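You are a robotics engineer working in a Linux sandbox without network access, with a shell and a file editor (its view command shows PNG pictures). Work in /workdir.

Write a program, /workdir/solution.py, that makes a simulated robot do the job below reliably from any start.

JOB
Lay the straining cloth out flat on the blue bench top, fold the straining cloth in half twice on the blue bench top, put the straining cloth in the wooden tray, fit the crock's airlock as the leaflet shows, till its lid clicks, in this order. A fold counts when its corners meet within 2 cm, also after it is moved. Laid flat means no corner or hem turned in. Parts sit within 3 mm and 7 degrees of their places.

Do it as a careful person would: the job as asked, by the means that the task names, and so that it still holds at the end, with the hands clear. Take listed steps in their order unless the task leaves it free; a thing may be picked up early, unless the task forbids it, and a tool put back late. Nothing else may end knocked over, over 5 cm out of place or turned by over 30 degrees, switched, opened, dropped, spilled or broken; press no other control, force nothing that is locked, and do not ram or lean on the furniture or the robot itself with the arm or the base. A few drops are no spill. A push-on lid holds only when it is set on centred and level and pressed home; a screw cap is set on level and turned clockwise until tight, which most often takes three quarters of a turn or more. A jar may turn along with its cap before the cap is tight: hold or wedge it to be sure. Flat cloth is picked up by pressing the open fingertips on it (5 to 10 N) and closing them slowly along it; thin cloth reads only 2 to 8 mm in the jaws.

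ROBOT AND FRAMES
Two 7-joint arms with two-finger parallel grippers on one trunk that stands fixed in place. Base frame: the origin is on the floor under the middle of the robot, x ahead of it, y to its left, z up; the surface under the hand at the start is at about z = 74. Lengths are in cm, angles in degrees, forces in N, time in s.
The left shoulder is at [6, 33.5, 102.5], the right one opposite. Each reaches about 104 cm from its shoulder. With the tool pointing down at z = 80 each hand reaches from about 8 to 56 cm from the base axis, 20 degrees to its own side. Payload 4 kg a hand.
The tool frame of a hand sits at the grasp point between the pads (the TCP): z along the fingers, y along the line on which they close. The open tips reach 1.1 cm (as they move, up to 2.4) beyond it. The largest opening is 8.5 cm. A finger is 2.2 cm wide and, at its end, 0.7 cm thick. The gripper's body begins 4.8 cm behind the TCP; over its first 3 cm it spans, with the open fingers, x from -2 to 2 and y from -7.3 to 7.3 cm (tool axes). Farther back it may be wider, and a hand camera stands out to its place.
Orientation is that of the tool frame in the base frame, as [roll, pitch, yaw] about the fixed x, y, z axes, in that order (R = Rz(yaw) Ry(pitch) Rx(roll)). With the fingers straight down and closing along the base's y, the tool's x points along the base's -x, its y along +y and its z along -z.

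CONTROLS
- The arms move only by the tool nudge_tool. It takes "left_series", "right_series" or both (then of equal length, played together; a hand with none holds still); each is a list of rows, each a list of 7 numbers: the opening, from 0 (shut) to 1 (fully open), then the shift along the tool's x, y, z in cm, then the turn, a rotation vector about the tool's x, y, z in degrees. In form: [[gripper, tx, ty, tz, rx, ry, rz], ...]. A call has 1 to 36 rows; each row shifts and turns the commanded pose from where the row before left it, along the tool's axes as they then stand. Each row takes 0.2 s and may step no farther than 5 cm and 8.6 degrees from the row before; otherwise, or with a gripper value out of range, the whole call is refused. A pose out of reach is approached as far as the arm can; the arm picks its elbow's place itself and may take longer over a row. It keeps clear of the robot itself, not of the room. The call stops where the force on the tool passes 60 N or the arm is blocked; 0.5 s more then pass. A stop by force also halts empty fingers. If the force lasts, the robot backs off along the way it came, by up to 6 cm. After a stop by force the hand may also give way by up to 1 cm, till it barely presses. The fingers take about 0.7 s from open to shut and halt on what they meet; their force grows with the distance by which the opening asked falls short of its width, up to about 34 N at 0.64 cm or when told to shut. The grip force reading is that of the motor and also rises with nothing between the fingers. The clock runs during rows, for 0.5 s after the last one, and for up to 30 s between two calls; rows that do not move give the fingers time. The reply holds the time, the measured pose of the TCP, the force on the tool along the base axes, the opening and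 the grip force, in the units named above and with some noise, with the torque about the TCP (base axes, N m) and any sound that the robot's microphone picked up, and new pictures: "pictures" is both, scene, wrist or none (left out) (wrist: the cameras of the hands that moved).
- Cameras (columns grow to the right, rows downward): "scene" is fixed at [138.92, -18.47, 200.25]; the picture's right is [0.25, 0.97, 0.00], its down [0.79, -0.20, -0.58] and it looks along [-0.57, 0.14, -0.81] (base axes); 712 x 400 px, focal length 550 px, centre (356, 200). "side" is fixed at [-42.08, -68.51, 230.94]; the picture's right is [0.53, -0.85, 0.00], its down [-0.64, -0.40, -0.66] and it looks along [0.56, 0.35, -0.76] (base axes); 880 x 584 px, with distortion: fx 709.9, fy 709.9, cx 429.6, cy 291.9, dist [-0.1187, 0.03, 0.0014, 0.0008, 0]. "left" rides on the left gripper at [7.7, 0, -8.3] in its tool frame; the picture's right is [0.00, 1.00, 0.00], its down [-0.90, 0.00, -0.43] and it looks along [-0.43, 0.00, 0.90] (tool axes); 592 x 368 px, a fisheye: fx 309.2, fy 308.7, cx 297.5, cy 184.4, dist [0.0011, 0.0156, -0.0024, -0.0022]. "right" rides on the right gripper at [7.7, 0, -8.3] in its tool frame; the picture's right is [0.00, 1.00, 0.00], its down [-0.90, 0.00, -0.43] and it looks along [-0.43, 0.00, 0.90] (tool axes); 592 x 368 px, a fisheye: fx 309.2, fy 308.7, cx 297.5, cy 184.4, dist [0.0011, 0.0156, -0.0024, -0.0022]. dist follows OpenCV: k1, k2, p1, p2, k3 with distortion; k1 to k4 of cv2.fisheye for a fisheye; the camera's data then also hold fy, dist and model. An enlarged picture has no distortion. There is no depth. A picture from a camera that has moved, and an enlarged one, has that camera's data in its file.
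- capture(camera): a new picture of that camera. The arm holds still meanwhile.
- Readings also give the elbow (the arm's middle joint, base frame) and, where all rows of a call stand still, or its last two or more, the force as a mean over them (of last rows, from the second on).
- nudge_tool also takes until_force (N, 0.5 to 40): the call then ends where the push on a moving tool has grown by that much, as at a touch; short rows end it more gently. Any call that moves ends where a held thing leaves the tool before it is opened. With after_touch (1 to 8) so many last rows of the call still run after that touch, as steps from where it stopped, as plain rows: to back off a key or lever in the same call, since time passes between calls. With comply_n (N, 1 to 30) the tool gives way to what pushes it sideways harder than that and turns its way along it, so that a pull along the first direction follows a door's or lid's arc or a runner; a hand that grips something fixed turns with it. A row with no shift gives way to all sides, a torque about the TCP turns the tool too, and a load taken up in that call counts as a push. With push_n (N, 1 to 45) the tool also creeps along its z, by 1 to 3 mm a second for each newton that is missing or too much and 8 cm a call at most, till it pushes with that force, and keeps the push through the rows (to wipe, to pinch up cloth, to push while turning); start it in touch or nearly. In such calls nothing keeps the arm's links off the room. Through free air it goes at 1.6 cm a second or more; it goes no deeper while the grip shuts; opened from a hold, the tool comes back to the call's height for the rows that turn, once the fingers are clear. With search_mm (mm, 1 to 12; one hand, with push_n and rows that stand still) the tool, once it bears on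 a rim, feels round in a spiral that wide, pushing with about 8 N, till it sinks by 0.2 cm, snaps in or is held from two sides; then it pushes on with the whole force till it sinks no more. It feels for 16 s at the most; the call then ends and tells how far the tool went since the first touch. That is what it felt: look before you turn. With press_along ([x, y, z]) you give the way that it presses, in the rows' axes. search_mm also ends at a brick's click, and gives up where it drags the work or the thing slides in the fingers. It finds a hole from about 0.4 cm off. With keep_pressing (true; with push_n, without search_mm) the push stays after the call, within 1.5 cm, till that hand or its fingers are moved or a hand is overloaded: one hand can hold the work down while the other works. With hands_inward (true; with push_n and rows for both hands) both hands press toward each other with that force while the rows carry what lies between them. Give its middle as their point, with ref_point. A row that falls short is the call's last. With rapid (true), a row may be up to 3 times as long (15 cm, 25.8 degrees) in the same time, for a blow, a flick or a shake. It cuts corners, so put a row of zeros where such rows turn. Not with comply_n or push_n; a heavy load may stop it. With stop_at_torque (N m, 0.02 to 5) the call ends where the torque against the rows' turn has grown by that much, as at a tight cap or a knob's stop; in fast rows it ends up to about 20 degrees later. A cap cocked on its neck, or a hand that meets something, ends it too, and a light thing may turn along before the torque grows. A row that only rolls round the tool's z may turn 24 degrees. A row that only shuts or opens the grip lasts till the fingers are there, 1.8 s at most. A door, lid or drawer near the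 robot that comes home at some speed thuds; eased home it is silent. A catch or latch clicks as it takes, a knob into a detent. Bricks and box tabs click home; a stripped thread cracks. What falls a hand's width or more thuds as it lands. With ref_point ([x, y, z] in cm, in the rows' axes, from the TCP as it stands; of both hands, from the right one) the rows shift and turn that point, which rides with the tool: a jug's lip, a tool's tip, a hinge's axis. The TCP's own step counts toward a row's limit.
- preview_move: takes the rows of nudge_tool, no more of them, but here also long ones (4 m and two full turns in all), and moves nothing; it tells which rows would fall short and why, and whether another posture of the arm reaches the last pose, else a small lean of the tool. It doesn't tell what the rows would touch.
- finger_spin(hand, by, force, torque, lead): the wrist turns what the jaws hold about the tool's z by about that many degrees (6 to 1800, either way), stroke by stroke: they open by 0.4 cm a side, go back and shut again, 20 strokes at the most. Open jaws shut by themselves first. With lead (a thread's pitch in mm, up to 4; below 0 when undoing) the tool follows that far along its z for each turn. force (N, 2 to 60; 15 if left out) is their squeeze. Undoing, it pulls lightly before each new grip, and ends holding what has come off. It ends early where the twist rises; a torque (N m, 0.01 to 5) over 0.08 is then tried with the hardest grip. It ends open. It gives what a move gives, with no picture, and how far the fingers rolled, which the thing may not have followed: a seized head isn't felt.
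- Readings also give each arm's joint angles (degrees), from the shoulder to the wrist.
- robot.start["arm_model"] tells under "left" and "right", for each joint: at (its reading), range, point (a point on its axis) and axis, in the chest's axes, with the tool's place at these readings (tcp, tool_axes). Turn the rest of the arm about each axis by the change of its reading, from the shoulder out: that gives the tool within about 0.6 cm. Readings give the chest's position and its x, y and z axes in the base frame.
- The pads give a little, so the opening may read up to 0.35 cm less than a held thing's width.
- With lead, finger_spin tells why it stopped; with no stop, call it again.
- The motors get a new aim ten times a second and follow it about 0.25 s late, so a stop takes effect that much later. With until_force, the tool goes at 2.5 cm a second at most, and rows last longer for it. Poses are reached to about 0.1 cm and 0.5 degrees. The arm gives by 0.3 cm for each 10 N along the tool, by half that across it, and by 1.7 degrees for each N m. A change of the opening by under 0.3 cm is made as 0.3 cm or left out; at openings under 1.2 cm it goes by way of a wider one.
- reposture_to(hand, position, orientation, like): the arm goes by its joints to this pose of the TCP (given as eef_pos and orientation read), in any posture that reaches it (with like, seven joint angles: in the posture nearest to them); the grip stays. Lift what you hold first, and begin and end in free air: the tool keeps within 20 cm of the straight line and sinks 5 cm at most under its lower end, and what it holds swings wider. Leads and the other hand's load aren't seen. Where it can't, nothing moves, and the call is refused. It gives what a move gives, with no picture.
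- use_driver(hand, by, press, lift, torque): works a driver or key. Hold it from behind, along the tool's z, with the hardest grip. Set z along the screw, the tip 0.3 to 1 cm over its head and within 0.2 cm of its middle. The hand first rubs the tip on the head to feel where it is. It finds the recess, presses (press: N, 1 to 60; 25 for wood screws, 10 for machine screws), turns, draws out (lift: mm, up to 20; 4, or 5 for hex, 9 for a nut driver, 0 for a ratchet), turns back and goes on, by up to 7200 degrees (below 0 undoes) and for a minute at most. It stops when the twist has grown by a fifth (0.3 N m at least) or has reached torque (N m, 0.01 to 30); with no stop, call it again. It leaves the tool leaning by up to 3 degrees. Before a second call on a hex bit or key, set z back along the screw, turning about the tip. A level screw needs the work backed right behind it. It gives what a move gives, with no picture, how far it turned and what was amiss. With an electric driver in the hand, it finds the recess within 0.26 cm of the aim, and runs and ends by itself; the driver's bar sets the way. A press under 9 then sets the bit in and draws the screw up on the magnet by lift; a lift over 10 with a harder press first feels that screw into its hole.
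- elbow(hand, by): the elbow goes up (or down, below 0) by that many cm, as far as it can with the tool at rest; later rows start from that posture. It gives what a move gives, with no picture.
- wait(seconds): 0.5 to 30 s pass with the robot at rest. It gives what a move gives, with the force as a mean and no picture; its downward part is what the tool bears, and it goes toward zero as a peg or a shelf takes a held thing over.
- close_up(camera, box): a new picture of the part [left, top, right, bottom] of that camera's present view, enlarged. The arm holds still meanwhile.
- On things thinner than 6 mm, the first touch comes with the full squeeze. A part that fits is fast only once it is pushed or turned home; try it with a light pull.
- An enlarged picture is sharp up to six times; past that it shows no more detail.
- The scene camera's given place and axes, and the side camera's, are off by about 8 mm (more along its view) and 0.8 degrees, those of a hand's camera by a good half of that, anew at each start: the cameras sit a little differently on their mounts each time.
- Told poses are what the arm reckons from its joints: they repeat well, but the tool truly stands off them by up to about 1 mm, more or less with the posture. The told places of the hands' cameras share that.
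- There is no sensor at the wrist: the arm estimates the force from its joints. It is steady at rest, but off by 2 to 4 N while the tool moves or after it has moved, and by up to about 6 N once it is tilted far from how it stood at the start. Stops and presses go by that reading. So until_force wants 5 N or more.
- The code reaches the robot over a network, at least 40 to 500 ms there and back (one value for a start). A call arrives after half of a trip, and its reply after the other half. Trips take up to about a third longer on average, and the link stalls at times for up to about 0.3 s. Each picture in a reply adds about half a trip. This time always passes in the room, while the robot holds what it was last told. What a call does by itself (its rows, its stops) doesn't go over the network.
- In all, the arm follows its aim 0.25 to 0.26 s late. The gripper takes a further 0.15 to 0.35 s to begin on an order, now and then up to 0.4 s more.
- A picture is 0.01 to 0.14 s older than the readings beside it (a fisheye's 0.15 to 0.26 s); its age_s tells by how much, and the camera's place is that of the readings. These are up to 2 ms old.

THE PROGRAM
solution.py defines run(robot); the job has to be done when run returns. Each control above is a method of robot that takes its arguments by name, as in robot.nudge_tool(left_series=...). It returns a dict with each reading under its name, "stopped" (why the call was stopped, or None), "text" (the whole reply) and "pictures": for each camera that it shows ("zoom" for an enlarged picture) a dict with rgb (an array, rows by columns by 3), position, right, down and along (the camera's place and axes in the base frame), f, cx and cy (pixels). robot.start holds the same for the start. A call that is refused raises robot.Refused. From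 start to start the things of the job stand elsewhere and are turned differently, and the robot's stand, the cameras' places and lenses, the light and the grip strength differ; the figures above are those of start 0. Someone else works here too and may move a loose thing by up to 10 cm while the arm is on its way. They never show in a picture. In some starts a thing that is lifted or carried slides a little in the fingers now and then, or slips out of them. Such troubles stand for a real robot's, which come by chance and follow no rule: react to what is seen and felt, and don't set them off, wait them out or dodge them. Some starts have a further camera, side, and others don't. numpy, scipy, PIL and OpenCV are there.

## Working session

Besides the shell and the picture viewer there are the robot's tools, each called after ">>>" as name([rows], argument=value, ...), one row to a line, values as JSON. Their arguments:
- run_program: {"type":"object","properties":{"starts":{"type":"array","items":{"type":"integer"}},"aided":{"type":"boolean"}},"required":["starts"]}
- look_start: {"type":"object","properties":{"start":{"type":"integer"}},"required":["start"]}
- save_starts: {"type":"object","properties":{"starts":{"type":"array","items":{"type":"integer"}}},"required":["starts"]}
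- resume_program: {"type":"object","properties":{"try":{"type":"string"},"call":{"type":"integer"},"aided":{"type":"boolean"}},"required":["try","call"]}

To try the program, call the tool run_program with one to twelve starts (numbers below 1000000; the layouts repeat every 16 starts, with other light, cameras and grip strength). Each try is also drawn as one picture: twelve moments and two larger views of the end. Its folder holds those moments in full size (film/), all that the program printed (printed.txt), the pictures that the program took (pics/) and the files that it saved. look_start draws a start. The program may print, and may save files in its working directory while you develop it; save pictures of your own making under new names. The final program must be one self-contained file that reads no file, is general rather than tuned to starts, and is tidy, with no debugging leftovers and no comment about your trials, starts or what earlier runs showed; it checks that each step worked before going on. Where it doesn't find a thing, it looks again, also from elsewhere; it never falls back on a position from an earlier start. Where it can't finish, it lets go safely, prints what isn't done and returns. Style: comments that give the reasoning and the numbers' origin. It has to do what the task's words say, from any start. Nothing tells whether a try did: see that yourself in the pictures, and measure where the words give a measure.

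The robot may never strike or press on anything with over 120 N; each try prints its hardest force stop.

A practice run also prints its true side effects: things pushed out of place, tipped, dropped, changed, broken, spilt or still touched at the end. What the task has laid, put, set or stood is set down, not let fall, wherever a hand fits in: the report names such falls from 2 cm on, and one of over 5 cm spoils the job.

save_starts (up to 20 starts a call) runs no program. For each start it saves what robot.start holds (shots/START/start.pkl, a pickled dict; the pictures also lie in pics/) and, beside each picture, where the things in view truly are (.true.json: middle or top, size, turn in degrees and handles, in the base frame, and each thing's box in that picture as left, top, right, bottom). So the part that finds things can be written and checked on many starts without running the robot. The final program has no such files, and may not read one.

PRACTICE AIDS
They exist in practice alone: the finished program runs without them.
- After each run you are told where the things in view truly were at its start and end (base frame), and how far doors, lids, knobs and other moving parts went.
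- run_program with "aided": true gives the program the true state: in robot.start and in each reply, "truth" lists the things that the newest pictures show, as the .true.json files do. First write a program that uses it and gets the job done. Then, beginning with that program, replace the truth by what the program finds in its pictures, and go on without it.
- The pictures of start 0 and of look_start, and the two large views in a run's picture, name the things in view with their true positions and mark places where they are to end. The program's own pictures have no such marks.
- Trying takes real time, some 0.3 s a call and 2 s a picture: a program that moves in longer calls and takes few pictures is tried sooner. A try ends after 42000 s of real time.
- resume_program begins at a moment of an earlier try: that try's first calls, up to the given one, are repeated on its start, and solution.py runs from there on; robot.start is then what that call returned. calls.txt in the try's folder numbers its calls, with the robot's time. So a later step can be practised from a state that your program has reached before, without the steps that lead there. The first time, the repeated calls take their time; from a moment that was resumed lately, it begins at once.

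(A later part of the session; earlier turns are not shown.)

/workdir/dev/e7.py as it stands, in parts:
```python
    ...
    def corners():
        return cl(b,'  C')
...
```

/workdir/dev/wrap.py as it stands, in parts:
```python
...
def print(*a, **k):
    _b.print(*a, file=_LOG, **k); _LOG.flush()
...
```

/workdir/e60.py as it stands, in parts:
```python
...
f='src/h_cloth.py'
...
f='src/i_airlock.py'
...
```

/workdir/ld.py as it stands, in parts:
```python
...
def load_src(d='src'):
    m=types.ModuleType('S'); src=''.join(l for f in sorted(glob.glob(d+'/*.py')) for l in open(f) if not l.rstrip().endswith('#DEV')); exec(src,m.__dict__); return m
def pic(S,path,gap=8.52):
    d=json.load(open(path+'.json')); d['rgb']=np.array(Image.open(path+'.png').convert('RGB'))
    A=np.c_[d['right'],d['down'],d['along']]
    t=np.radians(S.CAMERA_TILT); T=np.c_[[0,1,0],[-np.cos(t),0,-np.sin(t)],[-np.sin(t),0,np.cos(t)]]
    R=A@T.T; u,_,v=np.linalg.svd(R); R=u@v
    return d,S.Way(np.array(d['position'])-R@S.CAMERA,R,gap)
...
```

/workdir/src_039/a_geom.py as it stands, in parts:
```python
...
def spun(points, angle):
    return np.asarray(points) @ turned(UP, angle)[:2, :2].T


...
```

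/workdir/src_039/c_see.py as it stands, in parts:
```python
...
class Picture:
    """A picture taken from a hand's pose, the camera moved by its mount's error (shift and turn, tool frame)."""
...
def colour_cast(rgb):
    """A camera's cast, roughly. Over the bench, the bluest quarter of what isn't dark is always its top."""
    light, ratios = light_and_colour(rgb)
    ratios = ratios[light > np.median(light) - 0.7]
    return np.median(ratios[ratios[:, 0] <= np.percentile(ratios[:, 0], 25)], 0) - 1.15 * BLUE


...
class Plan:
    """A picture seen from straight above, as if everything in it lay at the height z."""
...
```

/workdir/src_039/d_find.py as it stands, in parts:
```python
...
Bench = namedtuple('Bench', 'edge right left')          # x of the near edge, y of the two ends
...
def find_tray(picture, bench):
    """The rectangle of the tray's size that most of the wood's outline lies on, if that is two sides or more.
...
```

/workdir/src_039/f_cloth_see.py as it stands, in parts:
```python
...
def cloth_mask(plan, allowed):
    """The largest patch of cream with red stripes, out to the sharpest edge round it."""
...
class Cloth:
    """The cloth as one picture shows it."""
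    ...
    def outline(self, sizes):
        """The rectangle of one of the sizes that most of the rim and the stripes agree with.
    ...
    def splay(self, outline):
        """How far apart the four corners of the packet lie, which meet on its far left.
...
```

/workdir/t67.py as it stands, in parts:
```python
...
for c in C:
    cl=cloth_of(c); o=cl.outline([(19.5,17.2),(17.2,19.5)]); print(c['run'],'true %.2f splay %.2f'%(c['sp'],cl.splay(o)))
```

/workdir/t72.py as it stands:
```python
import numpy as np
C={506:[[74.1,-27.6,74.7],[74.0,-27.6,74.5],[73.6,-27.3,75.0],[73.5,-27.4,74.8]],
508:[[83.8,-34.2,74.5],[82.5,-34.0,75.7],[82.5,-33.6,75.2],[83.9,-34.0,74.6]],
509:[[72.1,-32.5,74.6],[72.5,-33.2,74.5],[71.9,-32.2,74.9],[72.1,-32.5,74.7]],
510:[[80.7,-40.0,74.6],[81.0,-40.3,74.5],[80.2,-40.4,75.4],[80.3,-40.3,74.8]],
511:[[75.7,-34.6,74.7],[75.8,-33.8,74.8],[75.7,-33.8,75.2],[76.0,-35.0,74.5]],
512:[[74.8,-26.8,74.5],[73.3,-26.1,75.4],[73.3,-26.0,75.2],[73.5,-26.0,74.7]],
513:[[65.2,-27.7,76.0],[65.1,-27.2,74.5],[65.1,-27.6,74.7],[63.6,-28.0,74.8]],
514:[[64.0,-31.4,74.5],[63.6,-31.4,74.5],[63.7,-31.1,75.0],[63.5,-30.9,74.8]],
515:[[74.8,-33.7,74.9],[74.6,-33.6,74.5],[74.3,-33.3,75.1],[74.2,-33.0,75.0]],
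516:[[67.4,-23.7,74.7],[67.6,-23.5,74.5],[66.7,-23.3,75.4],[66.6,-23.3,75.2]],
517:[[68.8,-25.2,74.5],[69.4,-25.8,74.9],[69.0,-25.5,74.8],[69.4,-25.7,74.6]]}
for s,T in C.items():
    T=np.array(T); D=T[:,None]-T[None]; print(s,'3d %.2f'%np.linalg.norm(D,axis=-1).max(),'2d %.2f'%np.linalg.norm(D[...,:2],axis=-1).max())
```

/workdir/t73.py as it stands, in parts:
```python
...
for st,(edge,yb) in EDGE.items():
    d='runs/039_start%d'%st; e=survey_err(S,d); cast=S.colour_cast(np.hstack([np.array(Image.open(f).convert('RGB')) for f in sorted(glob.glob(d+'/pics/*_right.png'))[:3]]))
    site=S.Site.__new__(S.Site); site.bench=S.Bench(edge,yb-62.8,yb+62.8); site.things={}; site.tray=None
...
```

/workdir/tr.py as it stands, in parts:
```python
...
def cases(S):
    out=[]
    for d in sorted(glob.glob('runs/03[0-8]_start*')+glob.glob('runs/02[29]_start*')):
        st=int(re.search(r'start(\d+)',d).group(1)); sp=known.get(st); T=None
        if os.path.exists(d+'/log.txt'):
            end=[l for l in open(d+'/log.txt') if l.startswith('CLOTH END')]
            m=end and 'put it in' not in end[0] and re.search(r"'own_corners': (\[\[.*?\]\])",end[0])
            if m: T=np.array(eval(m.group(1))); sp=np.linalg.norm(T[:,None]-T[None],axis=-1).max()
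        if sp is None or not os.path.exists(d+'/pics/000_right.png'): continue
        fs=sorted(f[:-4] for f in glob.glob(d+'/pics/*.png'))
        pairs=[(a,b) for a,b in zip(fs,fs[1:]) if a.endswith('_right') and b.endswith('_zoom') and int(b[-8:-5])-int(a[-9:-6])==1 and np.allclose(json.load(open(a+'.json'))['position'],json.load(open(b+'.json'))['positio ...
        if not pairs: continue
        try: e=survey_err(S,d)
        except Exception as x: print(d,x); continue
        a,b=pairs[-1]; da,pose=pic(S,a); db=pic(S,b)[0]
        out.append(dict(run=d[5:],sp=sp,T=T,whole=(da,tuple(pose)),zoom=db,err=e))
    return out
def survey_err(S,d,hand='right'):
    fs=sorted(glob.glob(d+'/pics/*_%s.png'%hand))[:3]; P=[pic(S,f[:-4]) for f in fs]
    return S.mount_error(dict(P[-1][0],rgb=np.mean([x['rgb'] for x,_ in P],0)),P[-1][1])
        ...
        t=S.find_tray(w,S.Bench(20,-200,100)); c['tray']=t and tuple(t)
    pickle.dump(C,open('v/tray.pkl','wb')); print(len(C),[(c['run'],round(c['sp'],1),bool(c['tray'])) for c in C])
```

View /workdir/v/a.png

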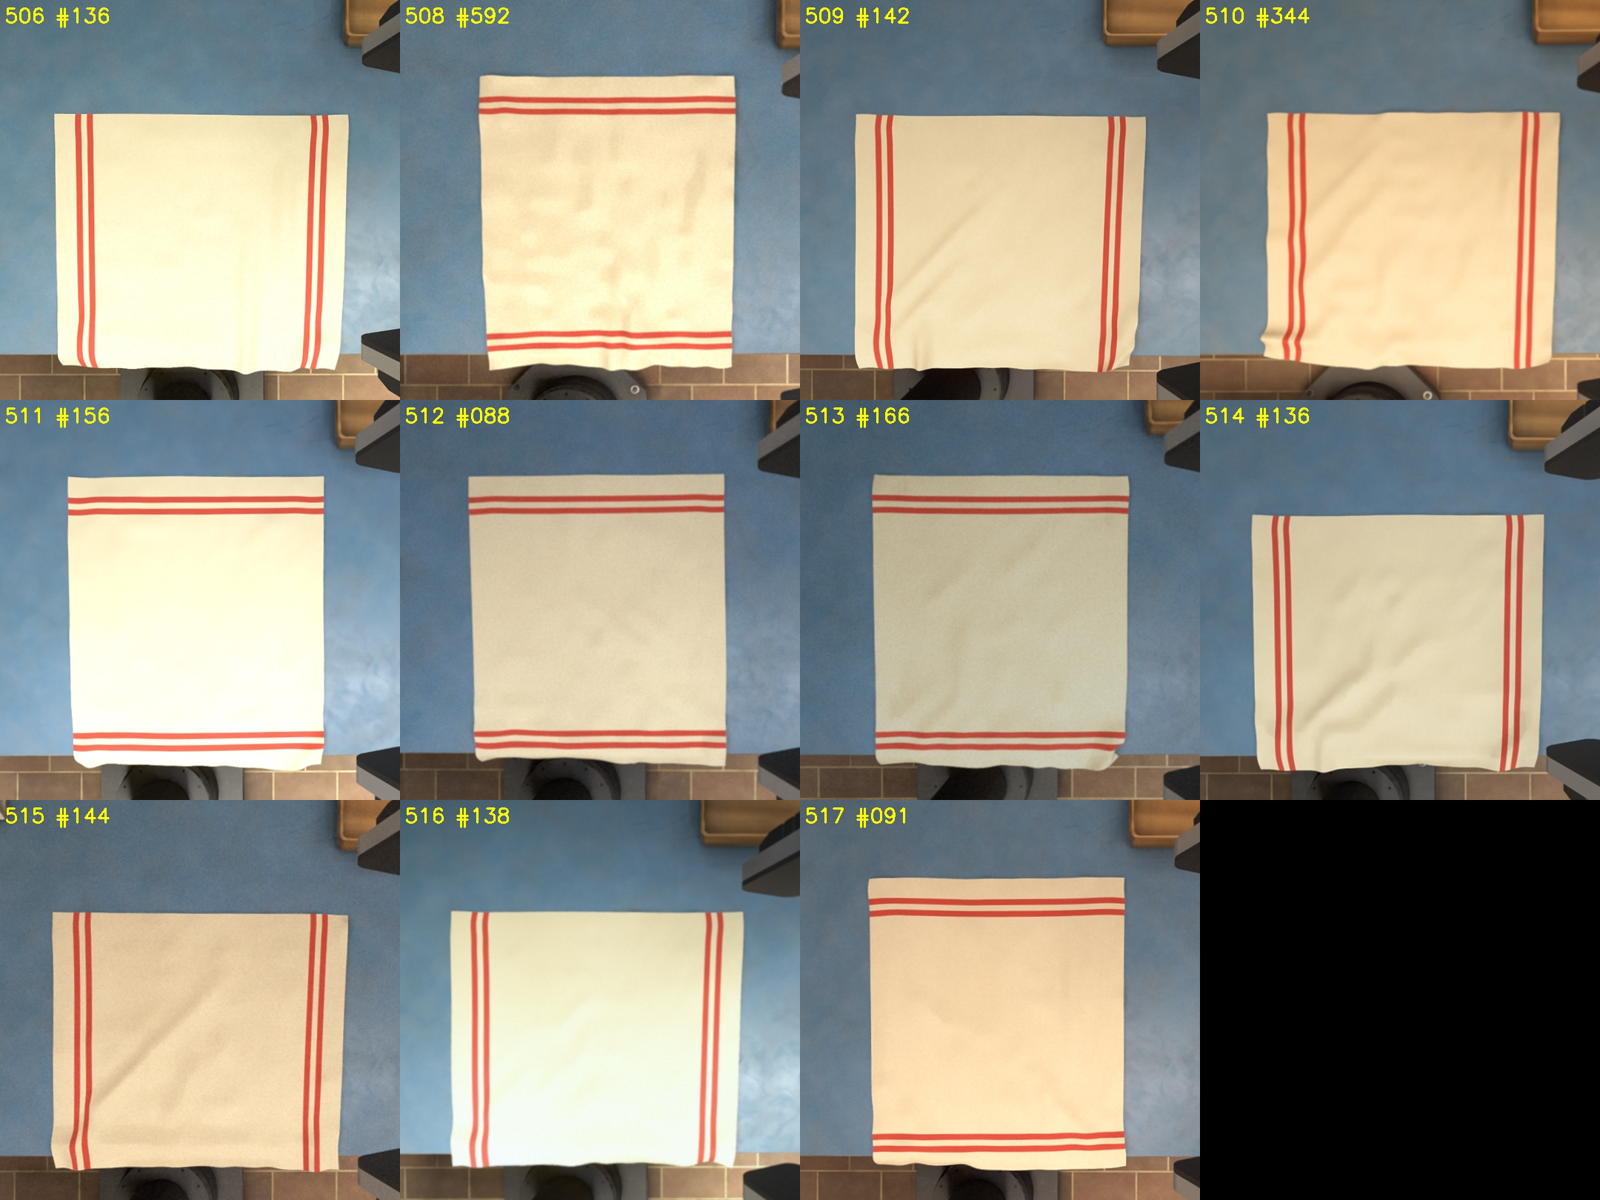

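```bash
cd /workdir && cat > t74.py <<'E'
import pickle,numpy as np,cv2
from PIL import Image
out=pickle.load(open('v/t73.pkl','rb')); T=[]
for st,seq in out.items():
    k=max(i for i,s in enumerate(seq) if s[1]>0.9)-1; im=np.ascontiguousarray(seq[k][2]); cv2.putText(im,'%d #%s'%(st,seq[k][0]),(6,30),0,0.9,(255,255,0),2); T.append(im)
T.append(T[0]*0); Image.fromarray(np.vstack([np.hstack(T[i:i+4]) for i in (0,4,8)])).resize((1400,1050)).save('v/a.png')
E
python3 t74.py; sed -n 1,330p src/h_cloth.py | grep -v '#DEV$' | sed -n 1,130p
```

```text
# -------------------------------------------------------------------------------------- handling the cloth

# A pinch from above crumples what it takes, so it serves only to open the heap. For the rest the cloth is slid
# over the bench's edge and taken by its faces, the fingers pointing along that edge.
PINCH = 5.0                             # opening that gathers enough cloth to hold
BEFORE_EDGE = FINGER_HALF + 0.4         # from the bench's edge to the middle of the fingers
LOW_DIP = 22                            # of the fingers, beside the bench
HIGH_DIPS = 50, 58, 66                  # with the hand's body over it; the steeper, the more the corners curl
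TOE = 7                                 # keeps the hand's body clear of the bench's edge
LAYER = 0.2                             # the cloth's thickness
MISS = 2.0                              # from the task
AJAR = 1.5                              # opening for pressing: shut fingertips would nip the top layer
SINK, SPLAY = 0.9, 0.2                  # how far arm and pads give under 12 N on leaning fingers: up, and inward
THICKEST = 1.5                          # four layers in the jaws read under 1 cm
PULL = 2.5                              # takes out the ridge that shutting on an edge throws up
PATIENCE = 1600                         # s; three goes, as laying flat takes 100 to 400 and the rest of the cloth 350
ROLLED = -162                           # the held edge turned over, as far as the last joint allows

Pinch = namedtuple('Pinch', 'cost xy azimuth way inward')

# A grip by the faces:
#   overhang  of the cloth over the bench's edge
#   bite      how far the fingertips reach in from the cloth's side
#   slack     how much each hand then gives in, since shutting draws the cloth taut
#   opening   of the fingers as they come in, and
#   height    over the bench at which they meet
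#   lead      rows by which the left hand shuts first: squashing a bend, the right one drags a loose top layer
#   release   height at which the slack just lets the edge sag onto what is below; any lower, it buckles and creases
#             at the fingertips, and the corners stay curled
#   ahead     of the fingertips and
#   outside   them the corner then comes to lie: what was in the fingers, and what the sagging edge gives back
Grip = namedtuple('Grip', 'overhang bite slack opening height lead release ahead outside')
SINGLE = Grip(2.0, 2.5, 0.4, 6.5, 0.2, 0, 1.4, 1.0, 2.9)    # most of a finger's width; more droops and creases
DOUBLE = Grip(2.6, 2.8, 0.5, 6.5, 0.3, 4, 1.9, 2.1, 4.1)    # for a layer that lies back a little
PACKET = Grip(2.8, 3.2, 0.5, 7.5, 0.5, 4, 3.0, 2.7, 5.0)    # deeper still, and wider, for the bend
BEND = 1.7                              # height of a fold's round bend

# The way of the held edge through a fold, from the crease and in radii of the half circle round it.
ARCH_ALONG = -0.9, -0.7, -0.35, 0, 0.35, 0.66, 0.87, 1
HIGH_ARCH = 0.24, 0.56, 0.82, 0.93, 0.74, 0.44, 0.2, 0      # single cloth: a flatter way drags its lower half along
LOW_ARCH = 0.24, 0.48, 0.6, 0.57, 0.43, 0.28, 0.17, 0       # double cloth: on a steeper way down it pleats


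def face_approach(hand, xy, opening):
    """From above to beside the cloth. Tipping over far from the body leads the wrist round its limits."""
    x, y = xy
    s = SIDE[hand]
    return [dipped(hand, lambda dip: tip_at(tip, sideways(hand, dip, 0, toe), opening), dip) for tip, dip, toe in (
        ((58, y + 14 * s, 99), 48, 0), ((55, y + 4 * s, 96), 27, 0), ((max(46, x + 6), y + 4 * s, 93), LOW_DIP, 0),
        ((max(38, x + 2), y + 3.5 * s, TOP + 14), LOW_DIP, -2), ((x - 1.3, y + 3 * s, TOP + 8), LOW_DIP, -4),
        ((x - 1.3, y + 3 * s, TOP + 3), LOW_DIP, 2), ((x - 1, y + 3 * s, TOP - 0.4), LOW_DIP, TOE))]


def face_closing(hand, xy, grip):
    """In over the corner and shut. The hand gives way meanwhile, so the lower fingertip rises straight up."""
    R, dip = sideways(hand, LOW_DIP, 0, TOE), math.radians(LOW_DIP)
    gaps = [grip.opening * k for k in (1, 0.8, 0.62, 0.45, 0.28, 0.14, 0)]

    def place(gap):
        inward = gap / 2 * math.sin(dip) + (TIP - tip_length(gap)) * math.cos(dip)
        return np.r_[xy + inward * unit(R[:2, 2]), TOP + grip.height - 0.09 * gap]

    # The fingers follow an order about a row later than the arm.
    shut, wait = [tip_at(place(was), R, gap) for was, gap in zip(gaps, gaps[1:] + [0])], [None] * grip.lead
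    return [tip_at(place(gaps[0]), R, gaps[0], 4), *(shut + wait if hand == 'left' else wait + shut), Way(rows=2)]


def face_hold(hand, xy, height, dip, roll, toe=0):
    tip = np.r_[xy, TOP + height]
    return dipped(hand, lambda dip: above(xy, height, within_reach(hand, tip, sideways(hand, dip, roll, toe), AHEAD)),
                  dip)


def face_release(hand, way, gap=2.0):
    """Open, and draw the lower finger out from under the cloth."""
    return [Way(way.p + aside * SIDE[hand] * LEFT + up * UP, way.R, gap, rows)
            for aside, up, rows in ((0, 0, 5), (2.8, 0.7, 4), (3.4, 4, 1))]


def fold_ways(hand, start, end, last, dip, arch):
    """Up inside the half circle, so the lower half is never lifted, and the hand rolls over with the edge."""
    return [face_hold(hand, start + (end - start) * (1 + along) / 2, max(last, height * distance(start, end) / 2),
                      np.interp(k, [0.4, 0.9], [LOW_DIP, dip]), max(ROLLED, -198 * k), TOE * (0.5 - 1.5 * k))
            for k, along, height in zip(np.arange(1, 9) / 8, ARCH_ALONG, arch)]


def pressing(hand, xy, height, R):
    return touching(xy, height, within_reach(hand, np.r_[xy, TOP + height], R), AJAR)


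def draw_places(depth, last):
    """Drawing the cloth up over the bench's edge strokes it out. x from that edge and height of the grips, in two
    stages: hanging free and lowered in front of the bench, then drawn in until the tail lies 1 cm inside the edge.
    """
    return [(-3.2, 39), (-3.2, 14)], [(3, 4.5), (20, 4), (depth - 0.2, 4), (depth + 0.8, 2.5), (depth + 0.8, last)]


def pinch_choices(hand, cloth, target, closing, posts, turn=0.0):
    """Ways to pinch as near to target as both fingers land on cloth, if possible along closing; best first.

    turn is how far the cloth will be turned afterward.
    """
    spots, choices = target + grid(7, 0.35), []
    for azimuth in range(-90, 91, 15):
        wide, along = heading(azimuth), heading(azimuth + 90)
        feet = np.array([s * (PINCH / 2 + 0.6) * along + k * wide for s in (1, 0, -1) for k in (-0.7, 0.7)])
        off = distance(spots, target) + 20 * (1 - cloth.plan.at(cloth.mask, spots[:, None] + feet).min(1))
        xy = spots[off.argmin()]
        for lean in (-15, 0, 15, 25, 35, 45):
            way = touching(xy, 0, downward(azimuth, lean), PINCH)
            cost = (off.min() + 2.5 * abs(wide @ closing) + 0.02 * abs(lean - 10) + 0.004 * abs(azimuth + turn)
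                    + 3 * strain(hand, way) + np.interp(clearance(way, posts), [-5, 0.3, 1.5], [100, 2.4, 0]))
            choices.append(Pinch(cost, xy, azimuth, way, along * np.sign(along @ (cloth.centre - xy))))
    return sorted(choices, key=lambda choice: choice.cost)[:30]


def pinch_pair(cloth, targets, posts):
    """Cost and pinches of the best way to take hold at two targets, each a place and a direction of closing."""
    turn = wrap(90 - angle_of(targets[0][0] - targets[1][0]))
    lefts, rights = (pinch_choices(hand, cloth, *target, posts, turn) for hand, target in zip(HANDS, targets))
    best, right_arms = (20, None), [arm_balls('right', right.way) for right in rights]      # dearer is out of reach
    for left in lefts:
        left_arm = arm_balls('left', left.way)
        for right, right_arm in zip(rights, right_arms):
            if left.cost + right.cost < best[0] and distance(left.xy, right.xy) > 10:       # room for both bodies
                room = arms_apart(left_arm, right_arm)
                cost = left.cost + right.cost + 2 * max(0, 4 - room)
                if room > 1.5 and cost < best[0]:
                    best = (cost, {'left': left, 'right': right})
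    return best
```

View /workdir/v/a.png

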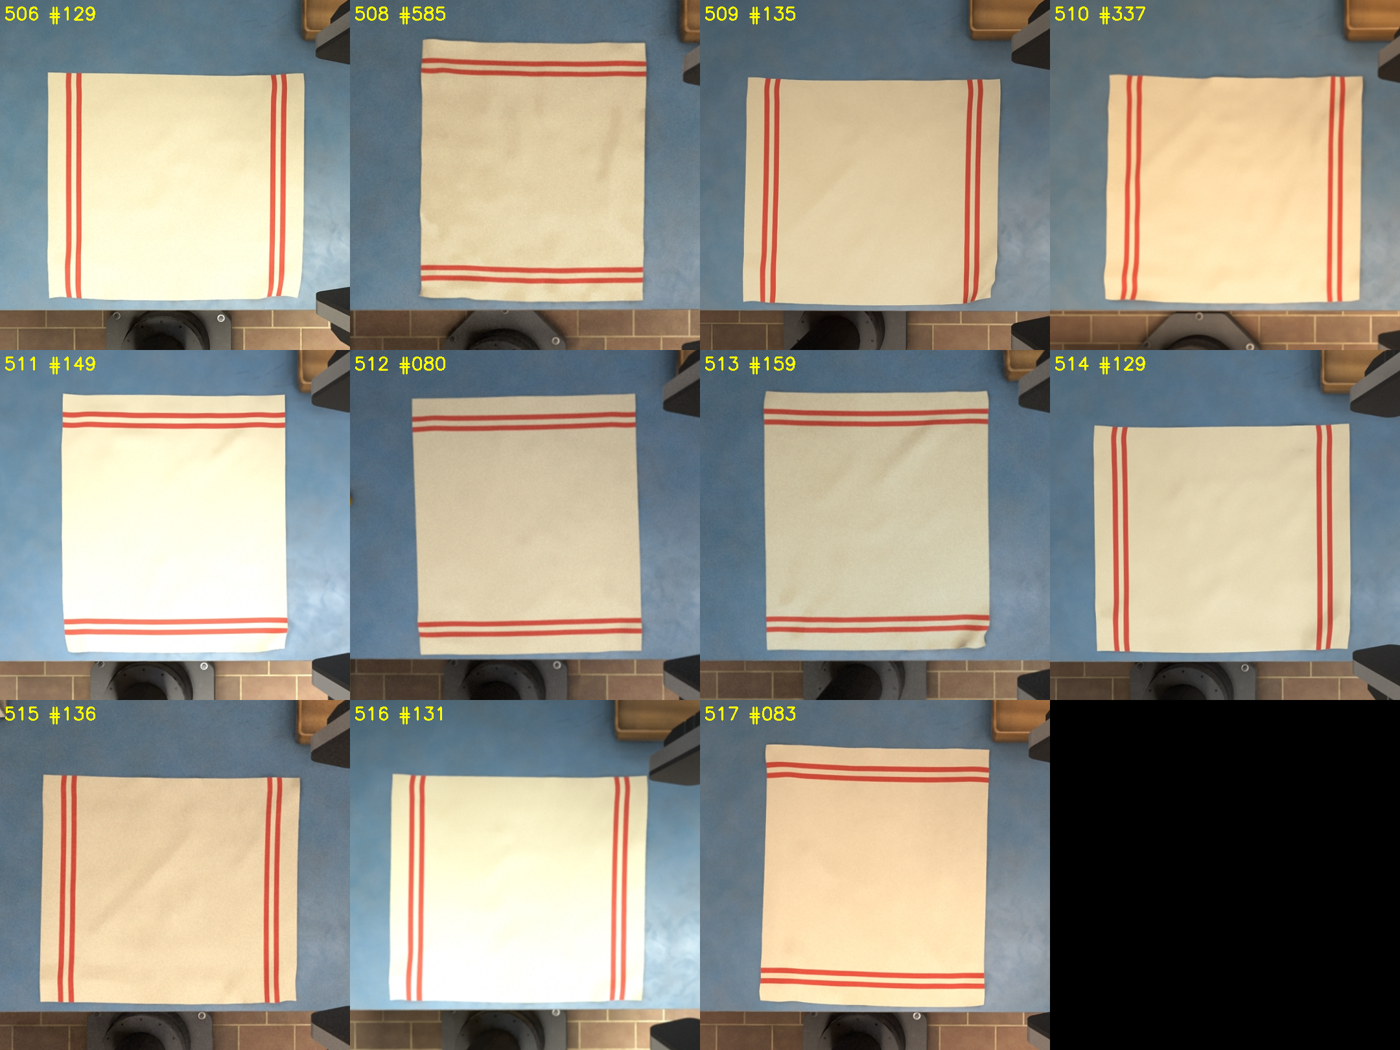

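```bash
cd /workdir && cat > t75.py <<'E'
from tr import *
exec(open('t72.py').read().split('for s,T')[0])
S=load_src(); np.set_printoptions(precision=1,suppress=True,linewidth=200,sign=' ')
ANG={506:24,508:1,509:-15,510:-10,511:-20,512:8,513:4,514:27,515:-24,516:-3,517:-12}
rows=[]; T_=[]
for st,T in C.items():
    d='runs/039_start%d'%st; T=np.array(T); fs=sorted(f[:-4] for f in glob.glob(d+'/pics/*.png'))
    pairs=[(a,b) for a,b in zip(fs,fs[1:]) if a.endswith('_right') and b.endswith('_zoom') and int(b[-8:-5])-int(a[-9:-6])==1 and np.allclose(json.load(open(a+'.json'))['position'],json.load(open(b+'.json'))['position'],atol=0.2)]
    e=survey_err(S,d); cast=S.colour_cast(np.hstack([np.array(Image.open(f).convert('RGB')) for f in sorted(glob.glob(d+'/pics/*_right.png'))[:3]]))
    s=''
    for a,b in pairs[-2:]:
        da,pose=pic(S,a); t=S.find_tray(S.Picture(da,pose,e,cast),S.Bench(20,-200,100))
        plan=S.Plan(S.Picture(pic(S,b)[0],pose,e,cast),t.centre,16,S.TRAY_FLOOR+0.6)
        cl=S.Cloth(plan,S.cloth_mask(plan,abs(S.spun(plan.points-t.centre,-t.angle)).max(2)<S.TRAY_SIDE/2)); o=cl.outline([(19.5,17.2),(17.2,19.5)]); s+=' splay %.2f'%cl.splay(o)
        k=o.corners[3]; P=S.Plan(cl.plan.picture,k-(3,3),6,cl.plan.z,25); im=P.rgb.copy(); im=np.clip((im.astype(float)-60)*255/(np.percentile(im,99)-60),0,255).astype(np.uint8)
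        im=np.ascontiguousarray(im[::-1,::-1]); cv2.putText(im,'%d'%st,(4,290),0,0.7,(0,0,255),2); T_.append(im)
    R=np.c_[S.spun(T[:,:2]-T[T[:,2].argmin(),:2],-ANG[st]),T[:,2]-74.4]
    print(st,o.size,s,*R[R[:,2].argsort()],R[:,2].argsort())
T_+= [T_[0]*0]*2
Image.fromarray(np.vstack([np.hstack(T_[i:i+6]) for i in range(0,24,6)])).save('v/a.png')
for c in pickle.load(open('v/tray.pkl','rb')):
    if c['T'] is not None and c['run'].startswith('037'): print(c['run'],c['T'].tolist())
E
OMP_NUM_THREADS=2 ./r.sh t75.py; grep -v '#DEV$' src/h_cloth.py | sed -n 130,470p
```

```text
506 [ 17.2  19.5]  splay 0.16 splay 0.55 [ 0.   0.   0.1] [ 0.1 -0.   0.3] [-0.4  0.4  0.4] [-0.2  0.4  0.6] [ 1  0  3  2]
508 [ 19.5  17.2]  splay 0.03 splay 0.31 [ 0.   0.   0.1] [ 0.1  0.2  0.2] [-1.3  0.6  0.8] [-1.3  0.2  1.3] [ 0  3  2  1]
509 [ 17.2  19.5]  splay 1.33 splay 1.04 [ 0.   0.   0.1] [-0.6  0.6  0.2] [-0.6  0.6  0.3] [-0.8  0.8  0.5] [ 1  0  3  2]
510 [ 17.2  19.5]  splay 0.17 splay 0.18 [ 0.   0.   0.1] [-0.3  0.2  0.2] [-0.7 -0.1  0.4] [-0.8 -0.2  1. ] [ 1  0  3  2]
511 [ 19.5  17.2]  splay 0.50 splay 0.27 [ 0.   0.   0.1] [-0.4  0.3  0.3] [-0.6  1.1  0.4] [-0.7  1.   0.8] [ 3  0  1  2]
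512 [ 19.5  17.2]  splay 1.50 splay 1.42 [ 0.   0.   0.1] [-1.2  1.   0.3] [-1.4  1.   0.8] [-1.4  0.9  1. ] [ 0  3  2  1]
513 [ 19.5  17.2]  splay 0.05 splay 0.09 [ 0.   0.   0.1] [-0.  -0.4  0.3] [-1.6 -0.7  0.4] [ 0.1 -0.5  1.6] [ 1  2  3  0]
514 [ 17.2  19.5]  splay 0.02 splay 0.15 [ 0.   0.   0.1] [-0.4  0.2  0.1] [-0.2  0.7  0.4] [-0.1  0.4  0.6] [ 0  1  3  2]
515 [ 17.2  19.5]  splay 0.28 splay 0.71 [ 0.   0.   0.1] [ 0.2 -0.   0.5] [-0.6  0.4  0.6] [-0.4  0.2  0.7] [ 1  0  3  2]
516 [ 17.2  19.5]  splay 0.57 splay 0.64 [ 0.   0.   0.1] [-0.2 -0.2  0.3] [-1.   0.1  0.8] [-0.9  0.2  1. ] [ 1  0  3  2]
517 [ 19.5  17.2]  splay 1.01 splay 0.69 [ 0.   0.   0.1] [ 0.7 -0.4  0.2] [ 0.3 -0.3  0.4] [ 0.7 -0.5  0.5] [ 0  3  2  1]
037_start304 [[72.8, -25.5, 74.9], [73.2, -25.6, 74.9], [72.3, -25.0, 74.6], [72.8, -25.7, 74.5]]
037_start306 [[66.0, -31.2, 74.7], [65.8, -31.4, 74.8], [66.1, -32.0, 75.0], [65.8, -31.0, 74.5]]
037_start307 [[74.7, -35.0, 74.7], [74.9, -34.8, 74.8], [74.7, -34.9, 75.0], [74.8, -35.0, 74.5]]
037_start308 [[67.2, -23.7, 75.6], [67.2, -24.0, 75.4], [66.4, -22.8, 74.7], [67.0, -23.1, 74.5]]
037_start314 [[74.2, -27.7, 74.8], [73.8, -27.8, 74.9], [74.7, -27.6, 74.9], [74.8, -27.3, 74.7]]
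037_start315 [[64.2, -35.5, 74.8], [64.3, -35.8, 74.5], [64.2, -35.2, 75.3], [64.1, -35.3, 75.1]]
037_start316 [[83.4, -33.5, 74.7], [83.7, -33.9, 74.7], [83.3, -34.2, 75.0], [83.7, -33.6, 74.5]]
037_start317 [[73.4, -34.6, 74.6], [73.5, -34.5, 74.7], [73.4, -34.5, 74.9], [73.2, -34.3, 74.5]]
037_start322 [[64.7, -31.4, 74.7], [64.7, -31.5, 74.8], [64.8, -31.3, 75.0], [65.1, -31.1, 74.5]]
037_start327 [[75.8, -18.7, 74.7], [76.4, -18.6, 74.7], [76.3, -18.5, 74.8], [77.0, -18.6, 74.5]]
    return best


class ClothWork:
    """Laying flat, folding and putting away, all done in one lane of the bench."""

    def __init__(self, site):
        self.site, self.arms, self.edge = site, site.arms, site.bench.edge
        self.lane = self.dip = None
        self.choose_lane(LENGTH, WIDTH)

    def choose_lane(self, depth, width):
        """y of the lane: as far left, for the left arm's reach, as leaves that hand room by the small things."""
        middle, posts = (self.site.bench.left + self.site.bench.right) / 2, posts_of(self.site.things)
        # The right half of the bench is free, and 6 cm more; that has to hold the cloth, or the tray once it is
        # folded. Farther right, the other hand would meet the tray at the far end of a cloth that lies lengthwise.
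        lanes = middle - np.arange(13 if width > 25 else 7, 21 if depth == LENGTH else 24)
        reach = depth if depth > 25 else 1.5 * depth + 10                   # the packet goes on into the tray

        def room(lane, dip):
            start = np.array([self.edge - BEFORE_EDGE, lane + width / 2 - SINGLE.bite + 1])
            draw = [face_hold('left', start + (reach + 2.2 - x, 0), SINGLE.release, dip, ROLLED, -TOE)
                    for x in (0, 3.5, 7, 12, 18, 24)]
            ways = face_approach('left', start, SINGLE.opening) + draw
            if depth > 25:
                start[0] -= PULL
                ways += fold_ways('left', start, start + (depth - 1.2, 0), SINGLE.release, dip, LOW_ARCH)
            ways += [way for held in (draw[0], draw[1], ways[-1]) for way in face_release('left', held)]
            return min(1.3, min(clearance(way, posts) for way in ways))

        _, self.lane, self.dip = max((room(lane, dip) - 0.07 * dip, lane, dip) for lane in lanes for dip in HIGH_DIPS)

    def both(self, ways, hands=HANDS):
        return {hand: ways(hand) for hand in hands}

    def down(self, hands):
        return unit(np.mean([-self.arms.R[hand][2] for hand in hands], 0)).tolist()

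    def holders(self):
        return [hand for hand in HANDS if self.arms.opening[hand] == 0 and self.arms.gap(hand) > 0.05]

    def check_hold(self):
        if len(self.holders()) < 2:
            raise Trouble('a hand does not hold the cloth')

    def width(self):
        return distance(self.arms.tip('left'), self.arms.tip('right'))

    # ---- sliding

    def slide(self, spots, pivot, target, turn):
        """Press the cloth at two spots, and move it so that pivot goes to target."""
        arms = self.arms

        def pose(hand, k, height, dip, outward=0.0):
            spot = spots[hand] + outward * SIDE[hand] * unit(spots['left'] - spots['right'])
            # The pads twist the cloth under them, so it turns a thirtieth more than the line between them.
            xy = pivot + (target - pivot) * k + spun(spot - pivot, turn * k * 0.965)
            return pressing(hand, xy, height, turned(UP, turn * (k - 0.5)) @ sideways(hand, dip))

        dip = max((80, 70, 60),
                  key=lambda dip: min(4, arms_apart(*(arm_balls(hand, pose(hand, 1, 0, dip)) for hand in HANDS))))
        arms.go(self.both(lambda hand: [arms.raised(hand, 95)] + [pose(hand, 0, z, dip) for z in (20, 3)]))
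        # push_n would creep along the leaning fingers and push up a ridge between them. So the hands are sent
        # straight down, far enough for 12 N: with much less, the lower layers lag behind.
        pressed = [self.both(lambda hand: pose(hand, k, -SINK, dip, SPLAY))
                   for k in np.linspace(0, 1, int(abs(turn) / 5) + 2)]
        arms.play(self.both(lambda hand: [pose(hand, 0, 0.6, dip), pressed[0][hand]._replace(rows=3)]), 1.1)
        stopped = arms.play(self.both(lambda hand: [ways[hand] for ways in pressed[1:]] + [Way()]), 1.5)
        apart = unit(arms.p['left'] - arms.p['right'])      # only once the fingers are well over any bend
        arms.play(self.both(lambda hand: [arms.shifted(hand, 2 * UP), arms.shifted(hand, 5 * UP),
                                          arms.shifted(hand, 8 * UP + 2 * SIDE[hand] * apart)]))
        self.site.cloth_y += target[1] - pivot[1]
        if stopped:
            raise Trouble('sliding the cloth was stopped')

    def quarter_turn(self, outline, see):
        """Turn the folded cloth to the left.

        Each hand presses near the side that goes ahead, so nothing buckles. On the small packet the hands would
        cross that way, but it is stiff enough to be pressed by its other diagonal.
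        """
        middle, (depth, width) = outline.corners.mean(0), outline.size
        self.choose_lane(width, depth)
        spot = spun((5 - depth / 2, width / 2 - 5) if width > 25 else (5, 5), outline.angle)
        self.slide(self.both(lambda hand: middle + SIDE[hand] * spot), middle,
                   np.array([self.edge + 3 + width / 2, self.lane]), 90 - outline.angle)
        return see(outline.size[::-1])

    def slide_near_side(self, outline, x):
        """Bring the near side to x, square and into the lane, each hand leading with the side that goes ahead."""
        left, right = outline.corners[:2]
        near, angle = (left + right) / 2, angle_of(left - right) - 90 if outline.size[1] > 23 else outline.angle
        spots = {}
        for hand, corner, gap in zip(HANDS, outline.corners, outline.gaps[::-1]):
            along = 6.5 if corner[0] > x - 0.9 else max(6.5, outline.size[0] - gap - 6.5)
            spots[hand] = corner + spun((along, -4.5 * SIDE[hand]), angle)
        self.slide(spots, near, np.array([x, np.clip(near[1], self.lane - 2, self.lane)]), -angle)

    def see(self, size):
        """The outline of the cloth, which has to be a rectangle of this size."""
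        cloth = self.site.see_cloth()
        outline = cloth.outline([size])
        if outline.spill > 3 or outline.gaps[2:].max() > 3:
            raise Trouble('the cloth has lost its shape')
        outline.corners[:2, 1] = cloth.front(size[0]).corners[:2, 1]        # a ridge may have drawn them together
        return outline

    def see_front(self, size):
        cloth = self.site.see_cloth()
        return cloth.front(size[0])

    def at_edge(self, outline, overhang, see):
        """Slide the cloth so that it overhangs. Returns the outline there.

        What overhangs droops out of sight, so the amount has to come from the slide, which is good to 3 mm, and
        that has to begin with the near side wholly on the bench.
        """
        self.choose_lane(*outline.size)
        for _ in range(6):
            x = outline.corners[:2, 0]
            on_bench = x.min() > self.edge + 0.3
            self.slide_near_side(outline, self.edge - overhang if on_bench else x.mean() + 4.5)
            outline = see(outline.size)
            over = self.edge - outline.corners[:2, 0]
            if on_bench and over.min() > -0.1 and over.max() < overhang + 1.3:
                return outline
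        raise Trouble("the cloth would not slide to the bench's edge")

    def turn_back(self, outline, k):
        """A pinch can leave a corner creased over. One hand holds the cloth down and the other strokes it back."""
        arms, corner = self.arms, outline.corners[k]
        hand, other = HANDS if k in (0, 3) else HANDS[::-1]
        inward = unit(outline.corners[k - 1] - corner) + unit(outline.corners[k - 3] - corner)

        def pose(hand, inside, height):
            return pressing(hand, corner + inside * inward, height, sideways(hand, 70))

        arms.go({each: [arms.raised(each, 95), pose(each, inside, 20), pose(each, inside, 3)]
                 for each, inside in ((hand, 3.3), (other, 15))})
        arms.play({other: [pose(other, 15, 0.7)]}, 1.1)
        arms.play({other: [Way(rows=8)]}, push_n=7, press_along=self.down([other]), keep_pressing=True)
        arms.play({hand: [pose(hand, 3.3, LAYER + 0.15), pose(hand, -0.5, LAYER), pose(hand, -1, 3)]}, 0.7)
        arms.play(self.both(lambda each: [arms.shifted(each, 1.5 * UP), arms.shifted(each, 7 * UP)]))

    # ---- taking hold and letting go

    def take_corners(self, outline, grip, see, meanwhile=None):
        """Take the near corners by their faces. Returns the outline at that time and where the fingertips belong."""
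        arms = self.arms
        for _ in range(3):
            outline = self.at_edge(outline, grip.overhang, see)
            if meanwhile:
                meanwhile()
            tips = {hand: np.array([self.edge - BEFORE_EDGE, corner[1] - grip.bite * SIDE[hand]])
                    for hand, corner in zip(HANDS, outline.corners)}
            approach = self.both(lambda hand: face_approach(hand, tips[hand], grip.opening))
            arms.go(self.both(lambda hand: [arms.raised(hand, 98), approach[hand][0]]), 4.8, 1.5)
            arms.lift_elbow('right', 25)
            arms.lift_elbow('left', 8)
            arms.go_warily(self.both(lambda hand: approach[hand][1:5]), 4.5)
            arms.go(self.both(lambda hand: approach[hand][5:]), 4.5, 0.35)
            stopped = arms.play(self.both(lambda hand: face_closing(hand, tips[hand], grip)), 1.5)
            if not stopped:
                arms.squeeze(HANDS)
            if not stopped and max(map(arms.gap, HANDS)) > THICKEST:
                self.edge -= 0.3                        # they have shut on the bench, so it is nearer than it seemed
            elif not stopped and len(self.holders()) == 2:
                ridge = max(0, sides_of(outline)[2] - sides_of(outline)[0])
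                return outline, self.both(lambda hand: tips[hand] + (0, (ridge / 2 - grip.slack) * SIDE[hand]))
            print('The fingers missed a corner.')
            arms.play(self.both(lambda hand: [Way(gap=grip.opening)] + approach[hand][::-1]), 3)
            outline = see(outline.size)
        raise Trouble('the corners could not be taken')

    def let_go_of_faces(self, bend=False):
        """Where the right hand holds a bend, that springs open and clings: it goes first, while the left holds on."""
        arms = self.arms
        held = self.both(lambda hand: Way(arms.p[hand], arms.R[hand]))
        if bend:
            arms.play({'right': face_release('right', held['right'], 2 * BEND)})
        arms.play(self.both(lambda hand: face_release(hand, held[hand]), ['left'] if bend else HANDS))
        self.site.cloth_y = (arms.tip('left')[1] + arms.tip('right')[1]) / 2

        def clear(hand):
            tip = arms.tip(hand) + 10 * UP + 2 * SIDE[hand] * LEFT
            return [eased(hand, tip_at(tip, within_reach(hand, tip, held[hand].R)))]

        arms.play(self.both(clear))
        arms.rest()

    def pinch(self, pinches):
        """Press with 7 N and shut slowly, the inner finger staying put, so that only the rim is drawn in."""
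        arms = self.arms

        def pose(hand, height, attempt=0):
            return touching(pinches[hand].xy + 0.7 * attempt * pinches[hand].inward, height, pinches[hand].way.R, PINCH)

        def high(hand):
            xy = pinches[hand].xy
            return above(xy, 22, within_reach(hand, np.r_[xy, TOP + 22], pinches[hand].way.R), PINCH)

        def stroke(hand):
            inward, fingers = np.r_[pinches[hand].inward, 0], arms.R[hand][:, 2]
            return [Way(rows=4)] + [
                arms.shifted(hand, inward * (PINCH - gap) / 2 - fingers * (tip_length(gap) - tip_length(PINCH)), gap)
                for gap in np.linspace(PINCH, 0, 9)[1:]] + [Way(rows=2)]

        empty = list(pinches)
        arms.go(self.both(lambda hand: [arms.raised(hand, 98), high(hand), pose(hand, 10)], empty))
        for attempt in range(3):
            arms.play(self.both(lambda hand: [pose(hand, 2.5, attempt)], empty), 3)
            arms.play(self.both(lambda hand: [pose(hand, 0.45, attempt)], empty), 1.1)
            arms.play(self.both(stroke, empty), push_n=7 + attempt, press_along=self.down(empty))
            arms.play(self.both(lambda hand: [arms.shifted(hand, 0.25 * UP)], empty))
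            arms.squeeze(empty)
            empty = [hand for hand in empty if arms.gap(hand) < 0.18]       # two layers read 0.24 or more
            if not empty:
                return
            arms.play(self.both(lambda hand: [Way(gap=3), arms.shifted(hand, 2 * UP, PINCH)], empty))
        self.let_go(pinches)
        raise Trouble('the pinch took no cloth')

    def let_go(self, hands):
        """Open outward, so that the inner finger doesn't push the cloth, and rise."""
        arms = self.arms
        arms.play(self.both(lambda hand: [arms.shifted(hand, 1.7 * SIDE[hand] * LEFT + z * UP, 3.4, rows)
                                          for z, rows in ((0, 3), (0, 1), (2, 2), (6, 1))], hands))

    def carried(self, hand, x, height, width, azimuth=0.0):
        xy = np.array([self.edge + x, self.lane + SIDE[hand] * width / 2])
        R = sideways(hand, 80, -SIDE[hand] * azimuth)
        return above(xy, height, within_reach(hand, np.r_[xy, TOP + height], R))

    def lay_down(self):
        """Lift whatever is held clear, and lay it down along the lane. This also gives a heap a new shape.

        With the tray in the lane, one hand lays it down sideways, between the tray and the bench's edge.
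        """
        arms, before_tray = self.arms, self.site.tray.centre[1] > self.lane - 15
        hands = self.holders()[-1 if before_tray else -2:]
        idle = [hand for hand in HANDS if hand not in hands]
        if idle:
            arms.play(self.both(lambda hand: [Way(gap=3.4), arms.shifted(hand, 4 * SIDE[hand] * LEFT + 3 * UP)], idle))
        if hands == ['left']:
            arms.make_room(self.lane - 34)
        elif idle:
            arms.rest(idle)
        if hands:
            width = min(self.width(), 24) if len(hands) == 2 else 8
            x = min(10, np.mean([arms.tip(hand)[0] for hand in hands]) - self.edge)
            down = ([(10, 46, -16), (10, 24, -12), (10, 3, 24)] if before_tray
                    else [(8, 46, width), (16, 20, width), (26, 3, width)])
            for stage in ([(x, 46, width)], down):
                arms.play(self.both(lambda hand: [self.carried(hand, *place) for place in stage], hands), 3)
            self.let_go(hands)
            self.site.cloth_y = self.lane
            arms.rest()

    # ---- laying flat

    def pinch_pass(self, pinches):
        """Pinch with both hands, stretch the cloth between them and draw it over the edge."""
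        arms = self.arms
        self.choose_lane(LENGTH, WIDTH)
        self.pinch(pinches)
        left, right = (pinches[hand].xy for hand in HANDS)
        width, x = np.clip(self.width(), 10, 24), (left[0] + right[0]) / 2 - self.edge
        turn = wrap(90 - angle_of(left - right))

        def pose(hand, x, height):
            untwisted = pinches[hand].azimuth + turn        # more than a quarter turn from there rolls the side in
            return self.carried(hand, x, height, width, np.clip(0, untwisted - 90, untwisted + 90))

        arms.go(self.both(lambda hand: [arms.shifted(hand, 5 * UP), pose(hand, x / 2 + 5, 24), pose(hand, 10, 39)]),
                4, 0.8)
        self.check_hold()
        apart = LEFT * (33 - width) / 2
        arms.play(self.both(lambda hand: [arms.shifted(hand, SIDE[hand] * apart)]), 0.5, until_force=6)
        width = self.width() - 0.8
        arms.squeeze(HANDS)
        self.check_hold()
        for stage, step in zip(draw_places(LENGTH, 0.4), (3.5, 2.5)):
            arms.go(self.both(lambda hand: [pose(hand, *place) for place in stage]), step, 1)
            self.check_hold()
        self.let_go(HANDS)
        self.site.cloth_y = self.lane

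    def draw_by_faces(self, tips, lane, hang, draw):
        """Lift what is held by its faces, hang it in front of the bench and draw it in, as draw_places tells."""
        arms, half = self.arms, (tips['left'][1] - tips['right'][1]) / 2

        def pose(hand, x, height, dip, roll):
            y = np.interp(height, [22, 39], [lane, max(lane, -20)])         # high up, the right wrist needs that
            return face_hold(hand, np.array([self.edge + x, y + half * SIDE[hand]]), height, dip, roll, -TOE)

        lift = [(0, 7, LOW_DIP, -20), (1, 14, 24, -45), (2, 22, 26, -70), (-1, 31, 28, -90)]
        arms.go_warily(self.both(lambda hand: [pose(hand, *place) for place in lift if place[1] <= hang[0][1]]), 2.5)
        self.check_hold()
        arms.go_warily(self.both(lambda hand: [pose(hand, *place, 30, -90) for place in hang]), 3.5)
        self.check_hold()
        arms.go(self.both(lambda hand: [pose(hand, *place, self.dip, ROLLED) for place in draw]), 2.5, 1)
        self.check_hold()

    def face_pass(self, front):
        """Take the near corners by their faces and draw the cloth over the edge."""
        tips = self.take_corners(front, SINGLE._replace(slack=0.2), self.see_front)[1]
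        self.draw_by_faces(tips, self.lane, *draw_places(front.size[0], SINGLE.release))
        self.let_go_of_faces()

    def reshuffle(self, cloth):
        """Lift the cloth by the point that sticks out most, which is likely to be a corner."""
        target = cloth.rim[distance(cloth.rim, cloth.centre).argmax()]
        self.arms.rest()
        self.pinch({'right': pinch_choices('right', cloth, target, unit(target - cloth.centre), self.site.posts())[0]})
        self.arms.play({'right': [self.arms.shifted('right', 5 * UP)]})
        self.lay_down()

    def best_side(self, cloth, outline, tried):
        """The side that is most nearly all there, and pinches at its ends. The far one was held last: least likely."""
        posts, options = self.site.posts(), []
        if outline is None:                             # too crumpled to show its shape, but stripes mark the hems
            ends = cloth.hem_ends()
            if ends:
                options.append((*pinch_pair(cloth, [(end, across(run)) for end, run in ends], posts), 'hem'))
        else:
            for side, ends in {'near': [0, 1], 'right': [1, 2], 'left': [3, 0], 'far': [3, 2]}.items():
                cost, pinches = pinch_pair(cloth, [(outline.tips[k], unit(outline.corners[k] - cloth.centre))
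                                                   for k in ends], posts)
                missing = distance(*outline.corners[ends]) - distance(*outline.tips[ends])
                cost = missing + 0.2 * outline.gaps[ends].sum() + cost / 3 + 3 * tried.count(side) + 4 * (side == 'far')
                options.append((cost, pinches, side))
        _, pinches, side = min((option for option in options if option[1]), key=lambda option: option[0],
                               default=(0, None, None))
        return side, pinches

    def lay_flat(self):
        """Returns the outline once all four corners show and every side has its length.

        A pass straightens the side that hangs down, but not one beside it that is turned in. Pinches keep turning
        sides in, so the faces are taken whenever the near side is straight, even if that holds such a flap fast:
```

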